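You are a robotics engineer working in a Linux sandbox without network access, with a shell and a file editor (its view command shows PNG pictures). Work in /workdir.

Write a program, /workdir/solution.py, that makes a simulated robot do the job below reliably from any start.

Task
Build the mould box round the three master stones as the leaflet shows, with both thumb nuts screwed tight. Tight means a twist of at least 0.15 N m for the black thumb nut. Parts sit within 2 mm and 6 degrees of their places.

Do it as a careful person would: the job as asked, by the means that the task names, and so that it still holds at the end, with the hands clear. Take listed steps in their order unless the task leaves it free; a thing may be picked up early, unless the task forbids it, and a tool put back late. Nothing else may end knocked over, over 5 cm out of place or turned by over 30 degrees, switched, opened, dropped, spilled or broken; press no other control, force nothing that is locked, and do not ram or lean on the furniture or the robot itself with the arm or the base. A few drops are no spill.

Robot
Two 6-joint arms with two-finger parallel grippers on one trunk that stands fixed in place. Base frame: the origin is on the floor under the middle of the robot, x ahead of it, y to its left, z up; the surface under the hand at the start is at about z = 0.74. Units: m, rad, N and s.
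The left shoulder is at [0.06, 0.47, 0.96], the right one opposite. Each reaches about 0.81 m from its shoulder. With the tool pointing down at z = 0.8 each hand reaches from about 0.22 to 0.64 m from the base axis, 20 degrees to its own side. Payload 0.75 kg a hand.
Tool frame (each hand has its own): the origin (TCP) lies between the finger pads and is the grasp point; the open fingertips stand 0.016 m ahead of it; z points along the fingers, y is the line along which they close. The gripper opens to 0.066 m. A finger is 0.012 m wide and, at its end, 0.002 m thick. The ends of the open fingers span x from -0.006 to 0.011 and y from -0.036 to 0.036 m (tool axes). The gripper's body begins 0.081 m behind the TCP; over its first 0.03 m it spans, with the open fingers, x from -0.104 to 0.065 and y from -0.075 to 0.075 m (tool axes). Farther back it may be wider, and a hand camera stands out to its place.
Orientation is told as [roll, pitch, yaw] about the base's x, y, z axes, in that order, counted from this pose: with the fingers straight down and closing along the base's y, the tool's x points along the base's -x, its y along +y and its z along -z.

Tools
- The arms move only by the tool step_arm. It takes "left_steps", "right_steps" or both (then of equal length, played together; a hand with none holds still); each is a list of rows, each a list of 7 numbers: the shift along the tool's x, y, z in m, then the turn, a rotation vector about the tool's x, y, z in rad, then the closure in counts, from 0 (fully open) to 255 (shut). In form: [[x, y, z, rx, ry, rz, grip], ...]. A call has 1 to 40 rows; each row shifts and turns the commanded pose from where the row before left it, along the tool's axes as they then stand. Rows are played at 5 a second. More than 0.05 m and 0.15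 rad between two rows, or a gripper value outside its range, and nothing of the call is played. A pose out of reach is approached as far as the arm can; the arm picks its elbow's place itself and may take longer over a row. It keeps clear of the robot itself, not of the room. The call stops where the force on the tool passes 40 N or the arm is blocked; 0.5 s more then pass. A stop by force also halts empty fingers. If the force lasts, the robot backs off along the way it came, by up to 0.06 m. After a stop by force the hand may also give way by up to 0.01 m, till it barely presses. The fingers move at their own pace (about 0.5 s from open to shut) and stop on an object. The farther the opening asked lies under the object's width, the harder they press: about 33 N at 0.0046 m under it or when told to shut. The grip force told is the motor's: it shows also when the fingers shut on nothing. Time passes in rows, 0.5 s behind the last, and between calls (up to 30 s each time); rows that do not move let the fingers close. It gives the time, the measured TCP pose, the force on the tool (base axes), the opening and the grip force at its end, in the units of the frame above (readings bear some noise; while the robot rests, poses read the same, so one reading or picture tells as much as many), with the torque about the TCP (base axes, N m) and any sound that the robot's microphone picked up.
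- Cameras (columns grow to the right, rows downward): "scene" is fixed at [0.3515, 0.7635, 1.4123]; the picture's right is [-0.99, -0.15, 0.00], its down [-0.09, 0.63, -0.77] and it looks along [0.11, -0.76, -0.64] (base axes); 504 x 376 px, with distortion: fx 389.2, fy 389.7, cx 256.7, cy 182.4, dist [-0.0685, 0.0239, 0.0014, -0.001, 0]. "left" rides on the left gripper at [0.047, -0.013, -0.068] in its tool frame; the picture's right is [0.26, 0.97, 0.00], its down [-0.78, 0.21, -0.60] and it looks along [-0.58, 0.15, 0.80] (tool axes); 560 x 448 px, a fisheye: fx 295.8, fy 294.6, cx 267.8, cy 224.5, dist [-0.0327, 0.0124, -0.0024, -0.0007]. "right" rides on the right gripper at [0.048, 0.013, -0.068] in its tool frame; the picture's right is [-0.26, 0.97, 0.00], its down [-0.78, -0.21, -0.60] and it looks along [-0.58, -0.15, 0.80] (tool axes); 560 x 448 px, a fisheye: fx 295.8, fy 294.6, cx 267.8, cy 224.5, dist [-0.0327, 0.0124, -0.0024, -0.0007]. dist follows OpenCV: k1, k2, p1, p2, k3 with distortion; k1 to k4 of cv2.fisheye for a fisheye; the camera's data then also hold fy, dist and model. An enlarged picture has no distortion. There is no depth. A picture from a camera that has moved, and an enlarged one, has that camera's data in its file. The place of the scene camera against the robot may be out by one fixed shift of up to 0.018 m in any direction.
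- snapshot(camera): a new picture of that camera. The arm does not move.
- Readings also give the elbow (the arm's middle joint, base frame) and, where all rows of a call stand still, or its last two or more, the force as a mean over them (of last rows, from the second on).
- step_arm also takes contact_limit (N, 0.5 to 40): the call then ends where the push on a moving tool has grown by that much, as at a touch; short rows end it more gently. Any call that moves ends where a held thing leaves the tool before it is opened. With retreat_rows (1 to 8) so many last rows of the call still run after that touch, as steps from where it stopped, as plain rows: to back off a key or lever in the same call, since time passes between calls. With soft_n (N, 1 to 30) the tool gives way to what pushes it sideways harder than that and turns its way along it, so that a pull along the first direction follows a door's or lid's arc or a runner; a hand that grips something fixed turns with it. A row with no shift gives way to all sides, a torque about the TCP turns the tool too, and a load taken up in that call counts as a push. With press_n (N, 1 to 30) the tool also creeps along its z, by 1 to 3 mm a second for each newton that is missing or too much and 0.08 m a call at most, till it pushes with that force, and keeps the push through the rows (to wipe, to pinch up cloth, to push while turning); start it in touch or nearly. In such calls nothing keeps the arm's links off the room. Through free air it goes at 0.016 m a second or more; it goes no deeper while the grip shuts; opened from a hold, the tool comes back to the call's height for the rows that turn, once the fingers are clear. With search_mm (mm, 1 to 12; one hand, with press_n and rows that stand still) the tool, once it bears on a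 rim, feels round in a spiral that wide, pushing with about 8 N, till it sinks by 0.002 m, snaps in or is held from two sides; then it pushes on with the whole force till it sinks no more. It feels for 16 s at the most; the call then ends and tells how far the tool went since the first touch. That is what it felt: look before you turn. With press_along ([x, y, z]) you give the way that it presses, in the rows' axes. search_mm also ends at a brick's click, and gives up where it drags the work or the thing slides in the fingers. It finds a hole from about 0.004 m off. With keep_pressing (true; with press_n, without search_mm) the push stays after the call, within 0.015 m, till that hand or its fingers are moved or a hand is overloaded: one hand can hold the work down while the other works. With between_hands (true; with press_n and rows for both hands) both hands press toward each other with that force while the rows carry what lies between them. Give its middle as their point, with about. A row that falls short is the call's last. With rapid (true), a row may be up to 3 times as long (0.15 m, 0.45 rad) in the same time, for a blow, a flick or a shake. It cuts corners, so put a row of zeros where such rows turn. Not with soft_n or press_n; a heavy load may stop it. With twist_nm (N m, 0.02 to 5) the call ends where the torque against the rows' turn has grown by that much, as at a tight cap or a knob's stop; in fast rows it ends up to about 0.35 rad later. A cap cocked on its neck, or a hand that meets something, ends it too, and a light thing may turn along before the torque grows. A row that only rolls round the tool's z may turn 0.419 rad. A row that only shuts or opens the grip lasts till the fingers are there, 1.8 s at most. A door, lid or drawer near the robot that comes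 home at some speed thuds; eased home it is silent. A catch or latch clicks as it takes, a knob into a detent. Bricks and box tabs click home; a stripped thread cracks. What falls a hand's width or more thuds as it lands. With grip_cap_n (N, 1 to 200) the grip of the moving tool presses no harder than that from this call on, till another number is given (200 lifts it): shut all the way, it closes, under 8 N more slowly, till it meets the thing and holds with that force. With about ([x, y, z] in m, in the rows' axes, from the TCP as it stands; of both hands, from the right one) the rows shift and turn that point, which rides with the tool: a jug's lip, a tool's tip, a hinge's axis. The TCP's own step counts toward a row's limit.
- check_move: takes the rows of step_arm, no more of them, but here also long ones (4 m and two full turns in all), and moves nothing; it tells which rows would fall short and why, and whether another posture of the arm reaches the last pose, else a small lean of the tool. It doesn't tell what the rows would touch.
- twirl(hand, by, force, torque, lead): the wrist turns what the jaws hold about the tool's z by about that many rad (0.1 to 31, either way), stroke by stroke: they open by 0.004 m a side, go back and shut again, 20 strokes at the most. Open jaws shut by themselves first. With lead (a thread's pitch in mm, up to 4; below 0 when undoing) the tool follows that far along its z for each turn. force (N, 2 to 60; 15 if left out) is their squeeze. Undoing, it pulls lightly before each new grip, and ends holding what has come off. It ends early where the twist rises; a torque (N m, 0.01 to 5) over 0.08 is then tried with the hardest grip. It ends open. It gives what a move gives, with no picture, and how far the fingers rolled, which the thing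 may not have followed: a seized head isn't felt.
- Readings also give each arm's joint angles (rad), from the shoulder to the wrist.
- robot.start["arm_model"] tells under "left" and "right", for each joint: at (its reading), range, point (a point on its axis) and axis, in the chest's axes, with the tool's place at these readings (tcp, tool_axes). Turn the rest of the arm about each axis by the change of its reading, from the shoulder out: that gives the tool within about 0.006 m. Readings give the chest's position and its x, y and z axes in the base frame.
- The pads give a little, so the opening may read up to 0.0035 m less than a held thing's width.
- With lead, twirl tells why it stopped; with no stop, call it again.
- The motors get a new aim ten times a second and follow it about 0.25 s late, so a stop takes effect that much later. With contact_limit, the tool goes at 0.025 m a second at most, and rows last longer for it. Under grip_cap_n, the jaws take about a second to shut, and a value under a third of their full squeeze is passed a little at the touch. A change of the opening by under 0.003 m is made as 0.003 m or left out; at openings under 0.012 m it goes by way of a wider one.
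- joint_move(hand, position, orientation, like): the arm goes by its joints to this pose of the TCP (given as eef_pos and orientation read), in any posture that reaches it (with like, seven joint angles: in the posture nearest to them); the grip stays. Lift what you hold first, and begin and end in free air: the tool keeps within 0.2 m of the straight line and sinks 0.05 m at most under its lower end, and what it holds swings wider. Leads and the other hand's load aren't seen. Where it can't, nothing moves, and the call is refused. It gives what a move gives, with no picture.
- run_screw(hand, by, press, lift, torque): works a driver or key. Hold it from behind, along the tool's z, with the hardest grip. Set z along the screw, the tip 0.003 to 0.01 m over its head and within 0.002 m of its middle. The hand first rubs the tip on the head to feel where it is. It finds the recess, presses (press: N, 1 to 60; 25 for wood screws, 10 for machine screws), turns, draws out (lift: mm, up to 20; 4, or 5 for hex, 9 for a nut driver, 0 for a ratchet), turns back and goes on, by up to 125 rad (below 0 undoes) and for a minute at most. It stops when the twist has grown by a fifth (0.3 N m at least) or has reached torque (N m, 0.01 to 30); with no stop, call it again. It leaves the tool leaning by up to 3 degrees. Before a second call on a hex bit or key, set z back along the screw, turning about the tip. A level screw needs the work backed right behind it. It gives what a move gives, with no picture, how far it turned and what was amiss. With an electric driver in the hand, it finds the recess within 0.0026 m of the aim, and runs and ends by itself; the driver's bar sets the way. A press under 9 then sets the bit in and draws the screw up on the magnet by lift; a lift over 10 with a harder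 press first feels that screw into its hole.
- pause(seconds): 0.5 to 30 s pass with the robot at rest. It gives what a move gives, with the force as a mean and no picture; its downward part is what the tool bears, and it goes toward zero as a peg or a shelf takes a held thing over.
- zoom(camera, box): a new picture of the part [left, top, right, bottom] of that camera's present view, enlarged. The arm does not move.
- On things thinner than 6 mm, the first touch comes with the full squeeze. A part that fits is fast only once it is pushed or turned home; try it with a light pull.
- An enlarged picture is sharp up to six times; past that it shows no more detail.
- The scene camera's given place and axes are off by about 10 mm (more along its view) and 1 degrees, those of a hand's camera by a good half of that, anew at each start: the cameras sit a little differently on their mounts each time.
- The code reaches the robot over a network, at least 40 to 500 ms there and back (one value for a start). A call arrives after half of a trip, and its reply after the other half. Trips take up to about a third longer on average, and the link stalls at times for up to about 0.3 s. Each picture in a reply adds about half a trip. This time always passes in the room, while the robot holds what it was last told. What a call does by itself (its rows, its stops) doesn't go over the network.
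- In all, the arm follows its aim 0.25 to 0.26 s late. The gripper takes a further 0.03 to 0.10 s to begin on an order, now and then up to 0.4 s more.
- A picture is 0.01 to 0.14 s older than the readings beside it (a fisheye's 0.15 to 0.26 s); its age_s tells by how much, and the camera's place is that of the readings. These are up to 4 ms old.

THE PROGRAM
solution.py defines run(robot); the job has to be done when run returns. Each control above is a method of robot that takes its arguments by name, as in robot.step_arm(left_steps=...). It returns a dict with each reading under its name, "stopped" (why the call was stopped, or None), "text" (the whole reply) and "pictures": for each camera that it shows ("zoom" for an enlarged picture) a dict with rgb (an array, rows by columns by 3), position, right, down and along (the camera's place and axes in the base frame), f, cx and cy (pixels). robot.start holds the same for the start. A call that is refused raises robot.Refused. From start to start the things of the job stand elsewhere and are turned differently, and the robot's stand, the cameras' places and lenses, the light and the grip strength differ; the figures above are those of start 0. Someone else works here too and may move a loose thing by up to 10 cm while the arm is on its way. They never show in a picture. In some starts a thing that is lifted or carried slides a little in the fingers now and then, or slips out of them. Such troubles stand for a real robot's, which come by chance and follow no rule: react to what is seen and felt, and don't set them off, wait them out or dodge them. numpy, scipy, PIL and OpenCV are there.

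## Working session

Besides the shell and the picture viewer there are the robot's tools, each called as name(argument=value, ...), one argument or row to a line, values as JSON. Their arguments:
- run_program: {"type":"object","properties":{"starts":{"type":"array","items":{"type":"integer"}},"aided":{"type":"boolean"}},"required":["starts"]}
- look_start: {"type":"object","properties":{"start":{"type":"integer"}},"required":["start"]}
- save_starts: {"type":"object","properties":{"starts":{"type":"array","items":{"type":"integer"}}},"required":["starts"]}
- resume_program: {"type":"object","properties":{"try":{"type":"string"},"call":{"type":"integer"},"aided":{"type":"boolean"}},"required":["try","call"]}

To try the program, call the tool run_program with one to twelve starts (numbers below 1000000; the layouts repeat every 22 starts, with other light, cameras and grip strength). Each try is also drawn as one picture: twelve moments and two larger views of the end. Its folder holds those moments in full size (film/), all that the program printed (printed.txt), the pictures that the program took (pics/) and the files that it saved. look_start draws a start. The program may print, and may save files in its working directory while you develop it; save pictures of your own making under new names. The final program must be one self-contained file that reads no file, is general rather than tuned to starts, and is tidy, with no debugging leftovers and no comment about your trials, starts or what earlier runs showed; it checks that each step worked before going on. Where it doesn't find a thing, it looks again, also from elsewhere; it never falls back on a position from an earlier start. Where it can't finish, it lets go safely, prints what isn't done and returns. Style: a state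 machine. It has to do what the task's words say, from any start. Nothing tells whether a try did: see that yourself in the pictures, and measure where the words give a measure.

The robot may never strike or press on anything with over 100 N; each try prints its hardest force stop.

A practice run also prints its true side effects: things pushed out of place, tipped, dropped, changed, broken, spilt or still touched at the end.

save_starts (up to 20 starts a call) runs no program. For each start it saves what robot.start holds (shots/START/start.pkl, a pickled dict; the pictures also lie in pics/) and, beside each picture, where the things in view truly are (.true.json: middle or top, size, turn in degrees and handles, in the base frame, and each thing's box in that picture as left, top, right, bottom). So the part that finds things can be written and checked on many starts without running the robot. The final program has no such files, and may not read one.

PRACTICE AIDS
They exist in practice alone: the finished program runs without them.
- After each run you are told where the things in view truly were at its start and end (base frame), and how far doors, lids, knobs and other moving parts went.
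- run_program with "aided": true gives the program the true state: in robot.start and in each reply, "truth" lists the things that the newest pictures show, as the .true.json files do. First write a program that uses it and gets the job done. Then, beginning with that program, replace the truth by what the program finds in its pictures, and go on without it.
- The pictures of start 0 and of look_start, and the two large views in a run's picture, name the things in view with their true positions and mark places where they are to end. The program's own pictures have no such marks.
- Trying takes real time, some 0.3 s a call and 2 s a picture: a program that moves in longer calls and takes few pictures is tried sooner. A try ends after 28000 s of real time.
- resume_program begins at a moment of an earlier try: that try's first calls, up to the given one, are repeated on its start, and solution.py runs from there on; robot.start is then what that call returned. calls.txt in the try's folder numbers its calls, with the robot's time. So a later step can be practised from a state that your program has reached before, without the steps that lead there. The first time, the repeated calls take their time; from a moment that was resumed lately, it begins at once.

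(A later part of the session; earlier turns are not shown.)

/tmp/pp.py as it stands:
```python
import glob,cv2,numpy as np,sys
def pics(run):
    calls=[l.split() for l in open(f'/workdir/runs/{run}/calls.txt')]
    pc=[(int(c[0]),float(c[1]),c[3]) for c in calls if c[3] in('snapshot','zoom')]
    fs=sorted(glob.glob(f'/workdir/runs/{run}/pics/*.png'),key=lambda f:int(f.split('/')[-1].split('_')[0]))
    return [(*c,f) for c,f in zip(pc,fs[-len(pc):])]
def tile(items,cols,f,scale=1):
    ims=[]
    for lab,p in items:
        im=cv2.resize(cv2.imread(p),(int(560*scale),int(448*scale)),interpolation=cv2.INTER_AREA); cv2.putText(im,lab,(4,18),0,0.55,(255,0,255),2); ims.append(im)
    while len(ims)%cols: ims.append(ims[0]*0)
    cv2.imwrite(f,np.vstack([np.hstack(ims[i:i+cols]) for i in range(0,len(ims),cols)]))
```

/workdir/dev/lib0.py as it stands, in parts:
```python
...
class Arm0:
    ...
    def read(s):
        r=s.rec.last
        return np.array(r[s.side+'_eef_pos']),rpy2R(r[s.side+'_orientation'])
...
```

View /workdir/pics/m1.png

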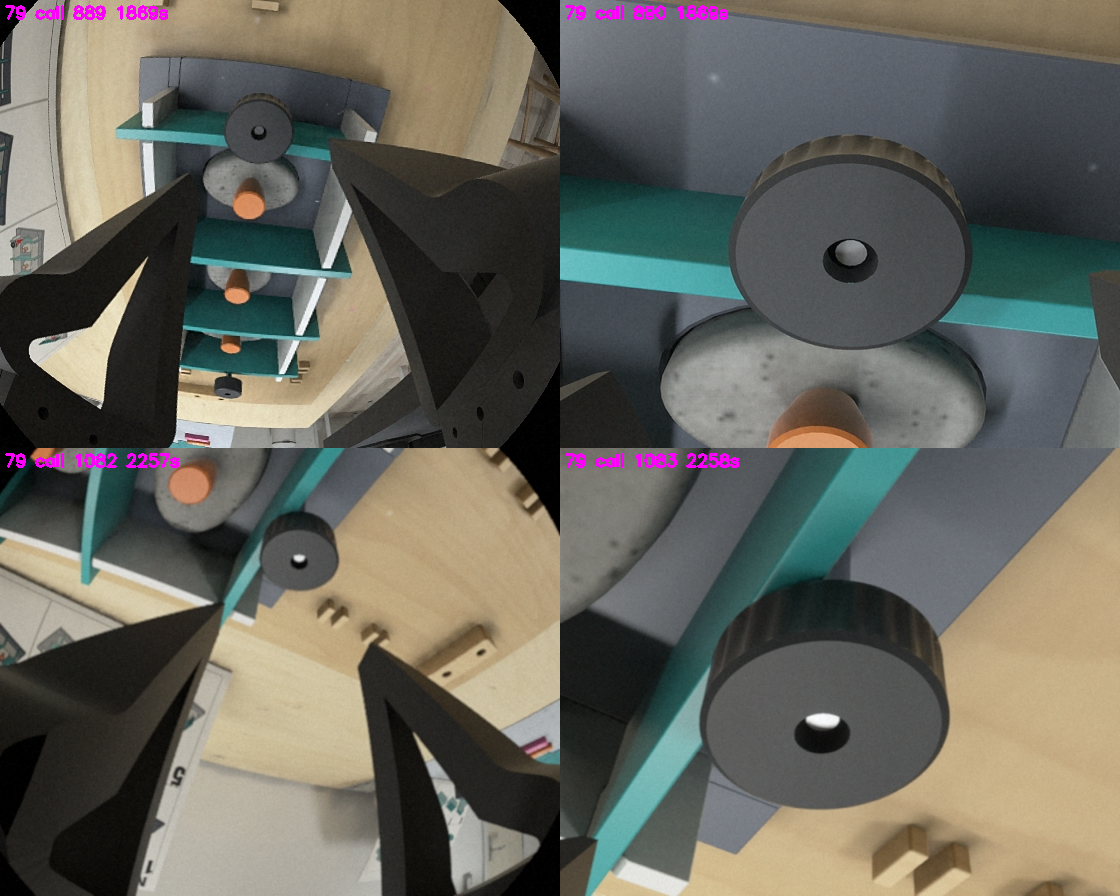

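View /workdir/pics/m2.png

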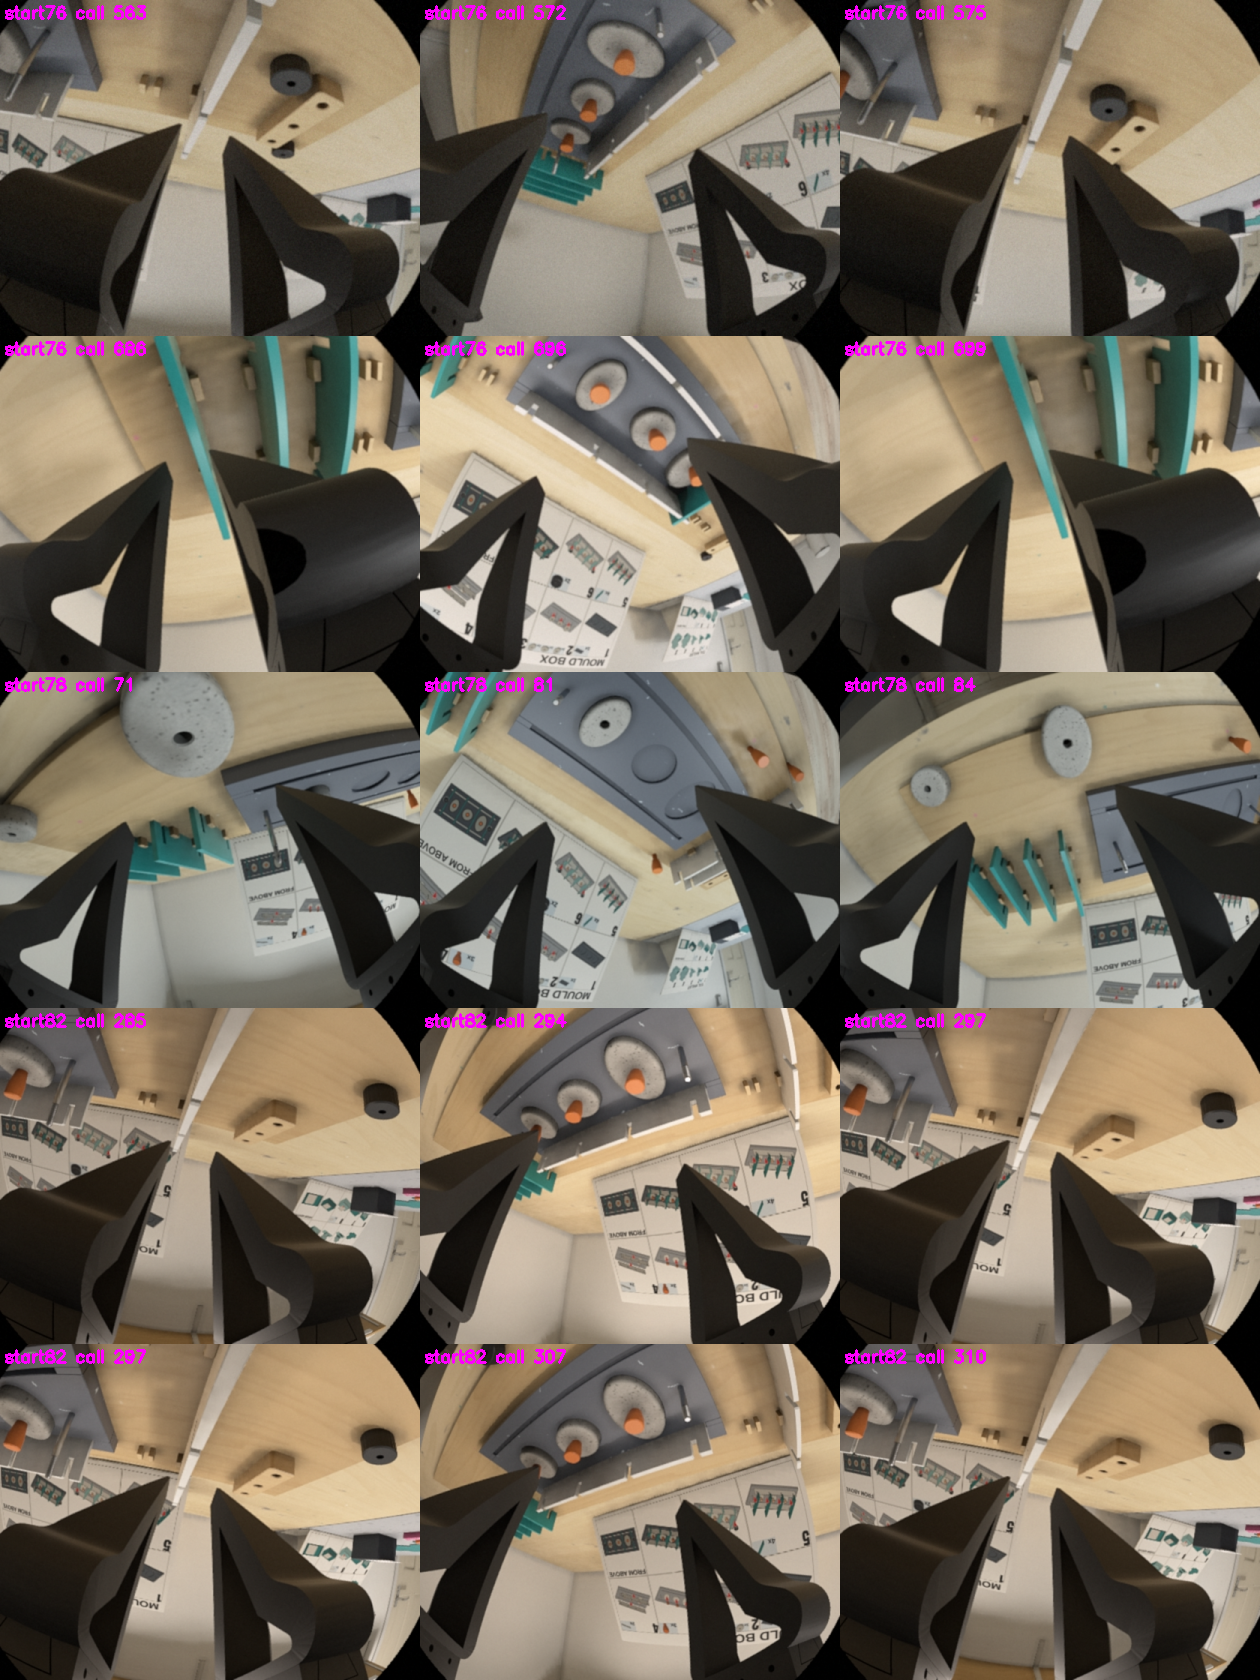

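```bash
cd /workdir; python - <<'E'
exec(open('/tmp/pp.py').read())
P=[p for p in pics('033_start79') if 285<p[1]<900 and p[2]=='snapshot']
print(len(P))
P=P[::max(1,len(P)//30+ (len(P)%30>0))][:30]
tile([('%d %.0fs'%p[:2],p[3]) for p in P],6,'/workdir/pics/m1.png',0.55)
E
grep -h " NUT " runs/032_start*/log.txt | cut -c1-110
```

```text
50
759|1247 NUT 6.10 [29.9 36.6] True [-0.4 -0.5 -3.4 -0.2 -0.1 40.1]
928|1576 NUT 6.13 [21.1 36.9] True [0.3 1.0 -5.3 -0.2 0.1 -30.1]
694|1236 NUT 6.21 [24.9 33.0] True [-0.2 -0.5 -4.1 0.1 -0.0 19.6]
889|1611 NUT 6.12 [28.4 36.7] True [0.3 0.4 -5.6 -0.2 0.1 -50.0]
838|1384 NUT 6.15 [29.6 37.5] True [-0.3 0.2 -5.1 -0.3 0.1 -40.3]
1004|1713 NUT 6.08 [25.0 45.0] True [-0.4 -1.1 -4.6 0.2 -0.1 -59.9]
887|1504 NUT 6.21 [26.5 43.5] True [-0.5 -0.9 -4.6 0.2 0.0 29.7]
1110|1896 NUT 6.03 [18.4 33.6] True [-0.4 -0.6 -4.8 0.0 0.0 20.4]
734|1280 NUT 6.15 [28.2 49.0] True [-0.5 0.6 -5.5 -0.1 -0.1 -40.0]
909|1641 NUT 6.33 [26.0 37.0] True [-0.2 -0.6 -4.1 0.2 0.0 9.6]
844|1408 NUT 6.05 [26.9 43.4] True [-0.2 0.2 -5.6 -0.1 0.1 9.7]
1016|1745 NUT 6.21 [26.0 53.0] True [0.3 -0.2 -5.0 0.1 -0.2 29.7]
869|1555 NUT 6.13 [22.9 33.9] True [-0.1 -0.4 -4.0 0.1 0.1 29.7]
1061|1924 NUT 6.14 [22.7 34.5] True [0.2 0.4 -5.0 -0.4 0.3 -39.8]
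732|1259 NUT 6.15 [35.0 31.0] True [-0.3 0.2 -5.1 -0.2 0.0 -39.6]
907|1618 NUT 6.38 [29.0 31.0] True [-0.6 -0.9 -4.6 0.1 0.2 -59.8]
783|1362 NUT 6.21 [30.2 46.0] True [-0.1 -0.6 -4.3 0.2 -0.1 29.8]
991|1751 NUT 6.10 [28.7 31.9] True [0.2 0.2 -5.8 -0.1 -0.1 -50.1]
871|1506 NUT 6.58 [26.5 24.5 24.5 23.3] True [-0.6 -0.1 -5.2 0.3 -0.2 19.8]
1142|1967 NUT 6.10 [20.5 31.5] True [-0.1 -0.1 -5.0 -0.4 -0.1 -49.7]
1075|1921 NUT 6.15 [20.3 38.0] True [0.2 1.5 -6.4 -0.2 0.2 -40.1]
1251|2283 NUT 6.23 [30.1 42.8] True [-0.4 0.1 -4.8 0.2 0.1 20.3]
```

View /workdir/pics/m1.png

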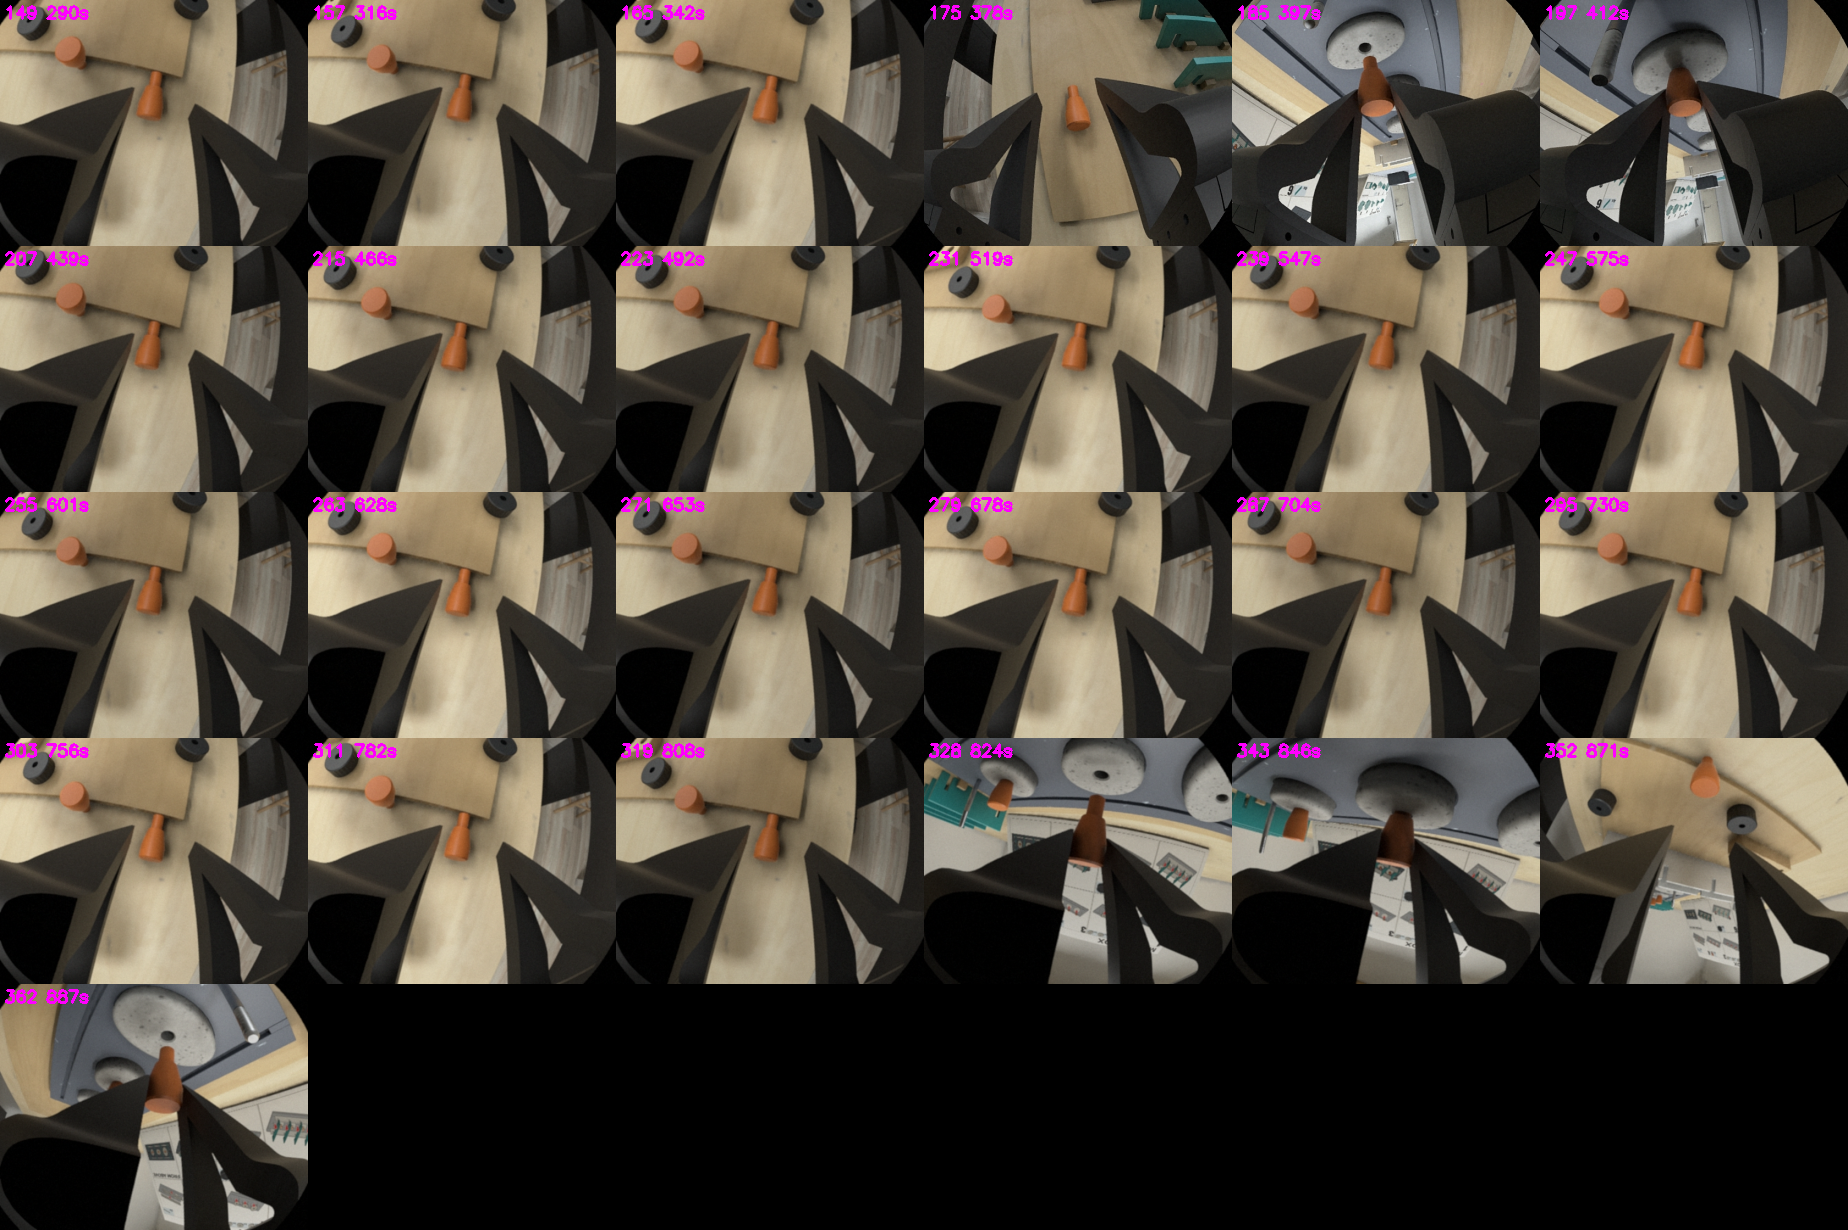

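```bash
cd /workdir; cmp solution.py /tmp/final_A.py && echo same; wc -l solution.py src/*.py; cat src/n_job.py
```

```text
same
  2387 solution.py
   114 src/a_math.py
   106 src/b_shapes.py
   270 src/c_vision.py
    83 src/d_kin.py
   195 src/e_parts.py
    78 src/f_calib.py
    86 src/g_arm.py
   208 src/h_find.py
   117 src/i_rig.py
    71 src/j_space.py
   219 src/k_bench.py
   264 src/l_plan.py
   250 src/m_skills.py
   354 src/n_job.py
  4802 total

# ---------------------------------------------------------------- the job

# Where the hands look first: a point in the base's frame on the hand's own side, distance, lean and turn.
SURVEY = (((0, 0.05), 0.24, 20, -20), ((-0.12, 0.08), 0.24, 0, 40),
          ((-0.09, 0.33), 0.24, 0, -20), ((0.06, 0.37), 0.24, 20, 20))
EASY_REACH, DRAW = 0.545, 28 * MM
MOST_SETBACKS, MOST_TRIES, MOST_SWEEPS, MOST_ROUNDS = 20, 8, 8, 300


class Job:
    """The state machine: each state does one thing, checks it and returns the state that follows."""

    def __init__(self, robot):
        self.rig = Rig(robot)
        self.bench = Bench(self.rig)
        self.hands = Hands(self.rig, self.bench)
        self.random = np.random.default_rng(0)
        self.leg = self.stroke = None
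        self.setbacks = self.sweeps = self.rounds = self.draws = 0

    def run(self, state):
        while state:
            checkpoint(self, state)  #D
            try:
                state = state()
            except (Setback, self.rig.robot.Refused) as setback:
                log("SETBACK", setback)  #D
                print("Setback:", setback)
                self.setbacks += 1
                state = self.recover if self.setbacks < MOST_SETBACKS + 5 else None
        self.report()

    # ------------------------------------------------------------ looking

    def find_base(self):
        """Looks for the base from above with each hand."""
        rig, bench = self.rig, self.bench
        first = bench.board is None
        for y, arm in product((0.12, 0.0, 0.2), rig.free_arms()):
            arm.opening = FULL_OPENING
            self.hands.visit(arm, natural(arm, [0.36, y * arm.sign, 1.0], 0, 30 * DEG * arm.sign))
            rig.align_fingers(arm)
            view = rig.picture(arm)
            view.blind |= dark_areas(view)
            clearness, place = search_base(view)
            log("base", clearness, place)  #D
            if clearness > 0.25:
                rig.calibration.x[:3] = place
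                rig.calibration.doubt_base(10 * MM, 3 * DEG)
                if first:
                    bench.lay_out()
                if bench.locate(arm, view, whole_kit=first):
                    return self.survey if first else self.choose
                if first:
                    bench.board = None
        raise Setback("the base is not to be seen")

    def survey(self):
        """Looks the bench over with each hand, which also tells how the arms' readings are off."""
        bench = self.bench
        for arm in self.rig.arms:
            for (x, y), distance, lean, turn in (((0, 0.03), 0.33, 0, 0), *SURVEY):
                view = self.hands.look(arm, apply(bench.base, [x, y * arm.sign, 0]), distance, lean, turn * arm.sign)
                if view and bench.locate(arm, view, whole_kit=True) and distance < 0.3:
                    bench.scan(arm, view, KINDS)
        return self.choose

    def check_base(self):
        """Measures afresh where the base stands, after it may have been moved."""
        self.rig.calibration.doubt_base(4 * MM, 2 * DEG)
        for arm in sorted(self.rig.free_arms(), key=lambda arm: arm.parked):
            view = self.hands.look(arm, apply(self.bench.base, [0, 0.04 * arm.sign, 0]), 0.26, 10, -20 * arm.sign)
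            if view and self.bench.locate(arm, view):
                self.bench.scan(arm, view, KINDS)
                return self.choose
        return self.find_base

    def search(self):
        """Looks at the likeliest place for a missing part."""
        bench = self.bench
        point = bench.next_cell()
        for arm in sorted(self.rig.arms, key=lambda arm: -arm.sign * point[1] - 0.1 * (not arm.parked)):
            view = self.hands.look(arm, point, 0.24, self.random.uniform(0, 25), self.random.uniform(-50, 50))
            if view:
                bench.locate(arm, view)
                bench.scan(arm, view, KINDS)
                break
        return self.choose

    # ------------------------------------------------------------ building

    def choose(self):
        """Picks what to do next for the first step that isn't done."""
        bench, seats = self.bench, self.bench.open_step()
        self.rounds += 1
        if self.leg and self.leg.arm.part:
            return self.carry
        tries = max(part.tries for part in bench.parts)
        if self.setbacks >= MOST_SETBACKS or self.rounds > MOST_ROUNDS or tries > MOST_TRIES:
            return self.withdraw
        if bench.astray:
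            return self.check_base
        if bench.missing() and bench.unseen.any():
            return self.search
        if not seats:
            return self.choose_nut
        if seats[0].kind is CONE and norm(self.draw_due()) > DRAW / 2:
            return self.draw_base
        self.leg = seats[0].kind in WALLS and clearing_leg(bench) or next_leg(bench, seats, self.random)
        if self.leg and self.leg.cost < NO_WAY:
            return self.approach
        log("NO WAY", self.leg and self.leg.part.T)  #D
        if self.leg:
            bench.lose(self.leg.part, self.leg.part.T[:3, 3])
        bench.unseen[:] = True
        self.sweeps += 1
        return self.search if self.sweeps <= MOST_SWEEPS else self.withdraw

    def draw_due(self):
        """The shift that brings a far base into easy reach, with a cross wall's seat midway between the arms."""
        first = self.bench.board[:3, 3]
        aside = np.clip(min(first[1] + NOTCHES, key=abs), -DRAW / 2, DRAW / 2)
        return (first - [DRAW, aside, 0] - self.bench.base[:3, 3]) * (first[0] > EASY_REACH and self.draws < 3)

    def draw_base(self):
        """Draws the base nearer by its rim, pulling in line with its middle."""
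        bench, hands, shift = self.bench, self.hands, self.draw_due()
        self.draws += 1
        rim, things = bench.base @ RIM_PLACE, [thing for thing in bench.things() if thing.shape is not BASE_SHAPE]
        tools = (RIM_PLACE @ RIM.turns)[None] @ RIM.holds[:, None]
        levers = np.cross(tools[..., :3, 3], unit(shift))[..., 2]
        cost = sum(Station(bench, RIM, T, things).tables for T in (rim, shifted(rim, shift)))
        cost += RIM.hold_costs[:, None] + (levers / 0.03) ** 2
        if not np.isfinite(cost.min()):
            return self.choose
        arm, hold, turn = np.unravel_index(cost.argmin(), cost.shape)
        arm, tool = self.rig.arms[arm], tools[hold, turn]
        log("draw", arm.side, tool, cost.min(), shift * 1e3)  #D
        arm.opening = RIM.opening
        hands.visit(arm, raised(bench.base @ tool, 0.045))
        for height in (0.012, 0):
            hands.located_view(arm)
            hands.close_in(arm, *(raised(bench.base @ tool, height + above) for above in (0.009, 0)))
        self.rig.set_fingers(arm, 0, grip_cap_n=HARD_GRIP)
        log("width", arm.width * 1e3)  #D
        hands.check_hold(arm, RIM)
        self.rig.calibration.x[:2] += hands.pull(arm, shift)[:2]
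        hands.let_go(arm, RIM.opening)
        return self.check_base

    def approach(self):
        """Goes over the part and makes sure that it lies as the carry was planned."""
        leg, bench = self.leg, self.bench
        arm, part, kind = leg.arm, leg.part, leg.part.kind
        log("leg", arm.side, kind.name, leg.start, "to", leg.station.seat and leg.station.seat.name, leg.hold, leg.cost)  #D
        arm.opening = kind.opening
        self.hands.visit(arm, raised(leg.start @ leg.hold, 0.045))
        view = self.hands.located_view(arm)
        if kind not in WALLS and not part.seat:
            bench.scan(arm, view, [each for each in KINDS if each.material == kind.material])
        if part.T is not None and not self.hands.sight(arm, part, view, spread(2, (2, 2, 3))):
            part.tries += 1
            bench.lose(part, part.T[:3, 3])
        if part.T is None or not part.seat and bench.take_as_seated(part):
            return self.choose
        planned, leg.start = leg.start, alike(kind, part.T, leg.start)
        change = between(planned, leg.start)
        return self.choose if norm(change[:3]) > 10 * MM or norm(change[3:]) > 12 * DEG else self.grasp

    def grasp(self):
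        """Takes the part and lifts it."""
        leg = self.leg
        arm, part, tool = leg.arm, leg.part, leg.start @ leg.hold
        self.hands.close_in(arm, raised(tool, 0.03), tool)
        self.hands.take_hold(arm, part, leg.start)
        self.hands.lift(arm, 0.05)
        self.hands.gauge(arm, 0)
        return self.carry

    def carry(self):
        """Brings the part over its place, turned so that the arm does best with the hold that it has."""
        leg, bench = self.leg, self.bench
        arm, kind, station = leg.arm, leg.part.kind, leg.station
        place = bench.seat_pose(station.seat) if station.seat else station.T
        cost = hold_costs(arm, kind, place, inv(arm.grip)[None], bench.things())[0]
        if not np.isfinite(cost.min()):
            cost = hold_costs(arm, kind, place, leg.hold[None], bench.things())[0]
        leg.goal = place @ kind.turns[cost.argmin()]
        height = (station.seat.rims[0] if station.seat else 0) + 0.018
        self.hands.visit(arm, shifted(leg.goal, height * Z) @ inv(arm.grip))
        if station.seat and kind in WALLS:
            self.hands.post_witness(arm, leg.goal)
        return self.insert if station.seat else self.lay_down

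    def lay_down(self):
        """Leaves the part on the board, or a wall in its rack, for another hold."""
        arm, part, goal, hands = self.leg.arm, self.leg.part, self.leg.goal, self.hands
        hands.gauge(arm)
        if part.kind in WALLS:
            hands.settle(arm, shifted(goal, (RACK_HEIGHT + 2.5 * MM) * Z), 0.5 * MM)
            hands.feel_in(arm, goal, RACK_HEIGHT, (0, 1.2, 2.2, 3.2))
        self.rig.line(arm, shifted(goal, -1.5 * MM * Z) @ inv(arm.grip), free=False)
        hands.let_go(arm, part.kind.opening)
        part.sureness = 0.0
        return self.choose

    def insert(self):
        """Works the part into its seat, measuring afresh before each go and casting about more after each miss."""
        leg, bench, hands = self.leg, self.bench, self.hands
        arm, kind, seat = leg.arm, leg.part.kind, leg.station.seat
        for attempt in range(MOST_TRIES + 1):
            self.rig.calibration.doubt_base(1 * MM, 0.3 * DEG)
            hands.gauge(arm, 0.035 if attempt < 2 else 0)
            goal = alike(kind, bench.seat_pose(seat), leg.goal)
            aside, low, high = misfit(kind, arm.tool @ arm.grip, goal)
            log("INSERT", attempt, np.array([aside, low, high]) * 1e3, between(goal, arm.tool @ arm.grip) * UNITS)  #D
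            if high < min(seat.rims[-1] / 2, 4 * MM) + (kind in STONES) * min(attempt, 4) * 0.4 * MM and aside < 6 * MM:
                return self.release
            rim = max((rim for rim in seat.rims if rim < high + 2.5 * MM), default=0)
            if attempt == MOST_TRIES:
                raise Setback(f"the {kind.name} doesn't go in")
            goal = shifted(goal, self.random.uniform(-1, 1, 3) * [1, 1, 0] * max(attempt - 2, 0) * 0.6 * MM)
            if not rim:
                hands.push_home(arm, goal)
            elif kind is LONG:
                hands.heel_in(arm, goal, 1.5 + 0.5 * (attempt % 4), other_end=attempt in (2, 4, 6))
                hands.push_home(arm, goal)
            elif kind in STONES:
                hands.heel_in(arm, goal, 1.5 * (attempt > 0))
                if hands.height(arm, goal) < rim - 2.5 * MM or hands.feel_in(arm, goal, rim, (2,)):
                    hands.push_home(arm, goal)
            else:
                hands.settle(arm, shifted(goal, (rim + (2.5 + 0.4 * attempt) * MM) * Z), 0.5 * MM)
                if low > rim + 9 * MM:
                    continue
                if not hands.feel_in(arm, goal, rim, (0, 1.2, 2.2)):
                    self.rig.line(arm, shifted(goal, (rim + 5.5 * MM) * Z) @ inv(arm.grip))
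                elif rim == seat.rims[-1]:
                    hands.push_home(arm, goal)

    def release(self):
        """Lets the part go and looks whether it sits."""
        leg, bench = self.leg, self.bench
        arm, part, seat = leg.arm, leg.part, leg.station.seat
        self.hands.let_go(arm, part.kind.opening)
        self.rig.calibration.doubt_base(0.4 * MM, 0.15 * DEG)
        eye, cov = (self.hands.witness, HELD_WALL / 2) if self.hands.witness else (arm, spread(1.5, (3, 3, 1)))
        part.T = alike(part.kind, bench.seat_pose(seat), part.T)
        view = self.hands.located_view(eye)
        part.T = alike(part.kind, bench.seat_pose(seat), part.T)
        if self.hands.sight(eye, part, view, cov):
            bench.take_as_seated(part)
        else:
            bench.lose(part, part.T[:3, 3])
        return self.choose

    # ------------------------------------------------------------ screwing the nuts tight

    def choose_nut(self):
        """Takes a hand over the next nut that isn't tight."""
        nut = next((nut for nut in self.bench.of_kind(NUT) if not nut.tight), None)
        if nut is None:
            return self.withdraw
        self.stroke = stroke = best_stroke(self.bench, nut)
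        log("stroke", stroke.arm.side, stroke.tools[0], stroke.step * (len(stroke.tools) - 1) / DEG)  #D
        stroke.arm.opening = NUT.opening
        self.hands.visit(stroke.arm, raised(self.bench.seat_pose(nut.seat) @ stroke.tools[0], 0.04))
        return self.turn_nut

    def turn_nut(self):
        """Turns the nut on by a stroke; once it resists, it is wrenched in short strokes until it holds firm."""
        stroke, rig, hands = self.stroke, self.rig, self.hands
        arm = stroke.arm
        rig.calibration.doubt_base(1 * MM, 0.3 * DEG)
        hands.located_view(arm)
        truth(self.bench, NUT, stroke.nut.T)  #D
        tools = stroke.poses(self.bench.seat_pose(stroke.nut.seat))
        hands.close_in(arm, tools[0])
        rig.set_fingers(arm, 0, grip_cap_n=HARD_GRIP if stroke.peaks else NUT_GRIP)
        if not grips(arm, NUT):
            return self.check_nut
        free = np.median(stroke.free_twists)
        if stroke.peaks:
            done, twists = hands.wrench(arm, tools[1:7], 1, free + AMPLE_TWIST)
        else:
            done, twists = hands.wrench(arm, tools[1:], 4 if stroke.nut.turned < FREE_TURN else 2, free + FIRM_TWIST)
        stroke.note(done, twists)
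        if stroke.held_firm() or stroke.is_spent():
            return self.check_nut
        rig.set_fingers(arm, NUT.opening)
        rig.follow(arm, arm.joints_for(tools[done - 1::-1]))
        return self.turn_nut

    def check_nut(self):
        """Lets the nut go and looks whether it has come down its stud."""
        arm, nut, bench = self.stroke.arm, self.stroke.nut, self.bench
        self.hands.let_go(arm, NUT.opening)
        self.rig.calibration.doubt_base(1 * MM, 0.3 * DEG)
        view = self.hands.located_view(arm)
        place = bench.seat_pose(nut.seat)
        nut.T, nut.tries = shifted(place, -NUT_TRAVEL / 2 * Z), nut.tries + 2
        shown = self.hands.sight(arm, nut, view, spread((1.5, 1.5, 3), 1))
        log("NUT", self.stroke.turned / 2 / np.pi, np.array(self.stroke.peaks) * 100, shown, between(place, nut.T) * UNITS)  #D
        nut.local = inv(bench.base) @ nut.T
        nut.tight = self.stroke.held_firm() and (nut.T[2, 3] < place[2, 3] - NUT_TRAVEL / 3 or nut.tries > 2)
        if not nut.tight and not shown:
            bench.lose(nut, place[:3, 3])
        return self.choose

    # ------------------------------------------------------------ when things go wrong, and the end

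    def recover(self):
        """Gets the hands clear; a part that is still held gets another go, and is then taken back."""
        leg, bench = self.leg, self.bench
        for arm in self.rig.arms:
            if arm.part and not grips(arm, arm.part.kind):
                part, arm.part = arm.part, None
                near = [T for T in (leg.start, leg.goal)
                        if T is not None and norm((T - arm.tool @ arm.grip)[:2, 3]) < 0.015]
                bench.lose(part, arm.tool[:3, 3])
                part.T, part.sureness = near[0] if near and part.kind in WALLS else None, 0.0
            if arm.part:
                leg.setbacks += 1
                if leg.setbacks == 2:
                    for stone in bench.stones_under(leg.station.seat) if leg.station.seat else ():
                        stone.seat, stone.sureness = None, 0.0
                    leg.station = leg.source
                if leg.setbacks < 4:
                    self.hands.lift(arm, 0.05)
                    return self.check_base if bench.astray else self.carry
                self.hands.set_down(arm)
            elif not arm.parked and arm.tool[2, 3] < BASE_TOP + 0.12:
                self.hands.let_go(arm, min(max(arm.opening, arm.width + 12 * MM), FULL_OPENING))
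        if self.setbacks >= MOST_SETBACKS:
            return self.withdraw
        return self.find_base if bench.board is None else self.check_base

    def withdraw(self):
        """Takes both hands clear."""
        for arm in sorted(self.rig.arms, key=lambda arm: arm.parked):
            self.hands.park(arm)
        return None

    def report(self):
        seats = [seat for step in self.bench.steps for seat in step]
        undone = [f"the {seat.name} is not in place" for seat in seats if not self.bench.occupant(seat)]
        undone += [f"the {nut.seat.name} is not tight" for nut in self.bench.of_kind(NUT) if nut.seat and not nut.tight]
        print("Not done: " + "; ".join(undone) if undone else "The mould box is built and both nuts are tight.")


def run(robot):
    job = Job(robot)
    job.run(job.find_base)
```

```bash
cd /workdir; cat src/k_bench.py
```

```text
# ---------------------------------------------------------------- what is known of the bench


class Seat:
    """Where a part belongs on the base, and the heights over that place at which it meets a rim."""

    def __init__(self, kind, name, place, rims, yaw=0.0):
        self.kind, self.name, self.rims = kind, name, np.array(rims) * MM
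        self.local = pose(place, about_z(yaw))


def all_seats():
    """The seats, step by step in the leaflet's order."""
    ends = ("left", "right")
    return [[Seat(kind, kind.name, [0, y, 4 * MM], [5]) for kind, (_, _, y) in zip(STONES, RECESSES.values())],
            [Seat(CONE, f"cone of the {name} stone", [0, y, 18.7 * MM], [13.3])
             for name, (_, _, y) in RECESSES.items()],
            [Seat(LONG, f"{name} long wall", [x, 0, 20 * MM], [5], np.pi / 2)
             for name, x in (("far", GROOVE_X), ("near", -GROOVE_X))],
            [Seat(CROSS, f"cross wall {i + 1}", [0, y, 22.5 * MM], [45, 22.5]) for i, y in enumerate(NOTCHES[::-1])],
            [Seat(NUT, f"{name} thumb nut", [0, y, 59 * MM], [6]) for name, y in zip(ends, (STUD_Y, -STUD_Y))]]


class Part:
    """A part of the kit: its pose, unless it is lost or held, and the seat that it is in."""

    def __init__(self, kind):
        self.kind, self.shape = kind, kind.shape
        self.T = self.seat = self.local = None
        self.sureness, self.tries, self.turned, self.tight = 0.0, 0, 0.0, False


def alike(kind, T, reference):
    """Of the poses in which a part looks as it does at T, the one nearest to the reference."""
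    if kind is NUT and T[:3, 2] @ reference[:3, 2] < 0:
        T = T @ pose(rotation=about_x(np.pi))
    M = T[:3, :3].T @ reference[:3, :3]
    angle = np.arctan2(M[1, 0] - M[0, 1], M[0, 0] + M[1, 1])
    return T @ pose(rotation=about_z(angle if kind.round else np.pi * np.round(angle / np.pi)))


def misfit(kind, T, goal):
    """How far the foot of a part at T is to the side of where it belongs, and the least and most that it is above."""
    a, b, h = kind.half
    foot = np.array([[0, 0, -h]]) if kind is CONE else ring(a, b, -h, 8)
    off = apply(T, foot) - apply(alike(kind, goal, T), foot)
    return float(np.hypot(*off[:, :2].T).max()), float(off[:, 2].min()), float(off[:, 2].max())


def refine(views, thing, hiders, pivot, cov):
    """Fits one thing's pose to pictures in turn; gives the pose and the share of its edges that showed."""
    T, scores = thing.T, []
    for view in views:
        fit = fit_edges(view, [Thing(thing.shape, T)], [], hiders, pivot, cov, spacing=3.0)
        keep(view, fit)  #D
        if fit.count >= 20:
            scores.append(fit.score)
        if fit.count >= 20 and fit.score > 0.25:
            T = nudged(pose(pivot), fit.twist) @ pose(-pivot) @ T
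            pivot = pivot + fit.twist[:3]
            cov = np.linalg.inv(np.linalg.inv(cov) + fit.info / 4)
    return T, float(np.mean(scores)) if scores else 0.0


# Points over the work area, in the board's frame, by which the search keeps track of what it has seen.
CELLS = np.array(list(product(np.arange(-0.19, 0.16, 0.038), np.arange(-0.54, 0.55, 0.04), [2 * MM])))


class Bench:
    """The base, the board and the parts, as the cameras have shown them."""

    def __init__(self, rig):
        self.rig, self.board, self.astray = rig, None, False
        self.steps = all_seats()
        self.parts = [Part(seat.kind) for step in self.steps for seat in step]
        self.unseen, self.focus = np.ones(len(CELLS), bool), None

    @property
    def base(self):
        return self.rig.calibration.base()

    def of_kind(self, kind):
        return [part for part in self.parts if part.kind is kind]

    def occupant(self, seat):
        return next((part for part in self.parts if part.seat is seat), None)

    def is_free(self, seat, comer):
        """Whether a seat is empty, with no loose part but the comer lying in the way."""
        loose = [part for part in self.parts if part.T is not None and not part.seat and part is not comer]
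        return not self.occupant(seat) and gaps(load_balls(seat.kind, self.seat_pose(seat)), loose).min() > 0

    def open_step(self):
        """The seats of the first step that isn't done."""
        return next((step for step in self.steps if not all(map(self.occupant, step))), [])

    def take_as_seated(self, part):
        """Counts a part as seated if it was seen in a free seat of the open step; tells whether it was."""
        upright = tilt_of(alike(part.kind, part.T, self.base)) < 15 * DEG
        for seat in self.open_step():
            if upright and seat.kind is part.kind and not self.occupant(seat):
                aside, _, high = misfit(part.kind, part.T, self.seat_pose(seat))
                if aside < 30 * MM:  #D
                    log("VERIFY", seat.name, np.array([aside, _, high]) * 1e3, tilt_of(part.T) / DEG)  #D
                if aside < 2.5 * MM and high < 2.5 * MM:
                    place = alike(part.kind, self.seat_pose(seat), part.T)
                    play = np.clip((part.T - place)[:3, 3] * [0.4, 0.4, 0], -0.4 * MM, 0.4 * MM)
                    part.seat, part.local, part.tries = seat, inv(self.base) @ shifted(place, play), 0
                    return True
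        return False

    def missing(self):
        return [part for part in self.parts if part.T is None and all(arm.part is not part for arm in self.rig.arms)]

    def lose(self, part, near):
        """Notes that a part isn't where it was, so that the search starts afresh round that place."""
        part.T = part.seat = None
        self.unseen[:], self.focus = True, apply(inv(self.board), near)

    def next_cell(self):
        """The likeliest place for a missing part that hasn't been looked at."""
        cost = 3 * np.linalg.norm(CELLS[:, :2] - np.clip(CELLS[:, :2], BOARD_LOW, BOARD_HIGH), axis=1)
        if self.focus is not None:
            cost += np.linalg.norm(CELLS - self.focus, axis=1)
        else:
            cost -= 0.01 * (self.unseen & (np.linalg.norm(CELLS[:, None] - CELLS, axis=2) < 0.08)).sum(1)
        index = np.where(self.unseen, cost, np.inf).argmin()
        self.unseen[index] = False
        return apply(self.board, CELLS[index])

    def lay_out(self):
        """Takes the board to lie square under the base, with the walls in their racks."""
        self.board = self.base
        for kind, racks in ((LONG, LONG_RACKS), (CROSS, CROSS_RACKS)):
            for part, place in zip(self.of_kind(kind), racks):
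                part.T = self.board @ pose([*place, kind.half[2] - BASE_HEIGHT])

    def slabs(self):
        return [Thing(BOARD_SHAPE, self.board), Thing(BASE_SHAPE, self.base)]

    def things(self, without=()):
        """Everything on the table whose place is known."""
        if self.board is None:
            return []
        for part in self.parts:
            if part.seat:
                part.T = self.base @ part.local
        room = [Thing(thing.shape, self.board @ thing.T) for thing in ROOM] + [TRUNK]
        return self.slabs() + room + [part for part in self.parts if part.T is not None and part not in without]

    def hand_things(self):
        """The fingers of both hands, and what they hold."""
        held = [Thing(arm.part.shape, arm.tool @ arm.grip) for arm in self.rig.arms if arm.part]
        return held + [finger for arm in self.rig.arms for finger in fingers(arm.tool, arm.width)]

    def stones_under(self, seat):
        """The seated stone that a cone's seat is in, if any."""
        return [part for part in self.parts if seat.kind is CONE and part.kind in STONES
                and part.seat and abs(part.local[1, 3] - seat.local[1, 3]) < 0.02]

    def seat_pose(self, seat):
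        """Where a seat truly is, going by the parts that form it."""
        local = seat.local.copy()
        for stone in self.stones_under(seat):
            local[:2, 3] = stone.local[:2, 3]
        walls = [part.local for part in self.of_kind(LONG) if part.seat]
        if seat.kind is CROSS and walls:
            local[1, 3] += np.mean(walls, 0)[1, 3]
        return self.base @ local

    def locate(self, arm, view, whole_kit=False):
        """Corrects the calibration by the base and what sits in it; tells whether the base showed."""
        things = self.things()
        anchors = things[1:2] + [part for part in self.parts if part.seat and part.kind is not NUT]
        if whole_kit:
            anchors += things[:1] + [part for part in self.parts if part.kind in WALLS]
        fit = self.rig.locate(arm, view, anchors, [t for t in things if t not in anchors] + self.hand_things())
        log("locate", fit, self.rig.calibration.x[:3] * 1e3)  #D
        keep(view, fit)  #D
        self.astray = not fit.taken and (self.astray or fit.count >= 150 and fit.score < 0.23)
        if whole_kit:
            self.lay_out()
        return fit.taken

    def colours(self, arm, view, without):
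        other = self.rig.other(arm)
        scene = self.things(without) + self.hand_things()
        return Colours(view, scene, self.board, limb_balls(other.link, other.q, other.width)), scene

    def scan(self, arm, view, kinds):
        """Brings the loose parts of these kinds up to date with a picture."""
        held = [each.part for each in self.rig.arms]
        loose = [part for part in self.parts if part.kind in kinds and not part.seat and part not in held
                 and (part.T is None or part.kind not in WALLS)]
        colours, scene = self.colours(arm, view, loose)
        for part in loose:
            if part.T is not None:
                _, mean, share = colours.backing(part.kind, part.T)
                if share > 0.6 and mean < -0.3:
                    self.lose(part, part.T[:3, 3])
        if kinds == KINDS:
            self.unseen &= ~colours.in_plain_view(apply(self.board, CELLS))
        found = find_parts(colours, {part.kind for part in loose}, scene, self.slabs()) if loose else ()
        shown = []
        for kind, T, sureness in found:
            log("found", kind.name, T, sureness)  #D
            rivals = [part for part in loose if part.T is not None and part not in shown
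                      and part.kind.material == kind.material and norm(part.T[:3, 3] - T[:3, 3]) < 0.02]
            if any(part.sureness > sureness and part.kind is not kind for part in rivals):
                continue
            free = [part for part in loose if part.kind is kind and part not in shown]
            part = min(free, key=lambda p: (p not in rivals, p.T is not None, p.sureness), default=None)
            if part is None or part.T is not None and part.sureness > sureness * (1.3 if part in rivals else 1):
                continue
            for rival in rivals:
                rival.T = None
            part.T, part.sureness = T, sureness
            shown.append(part)
```

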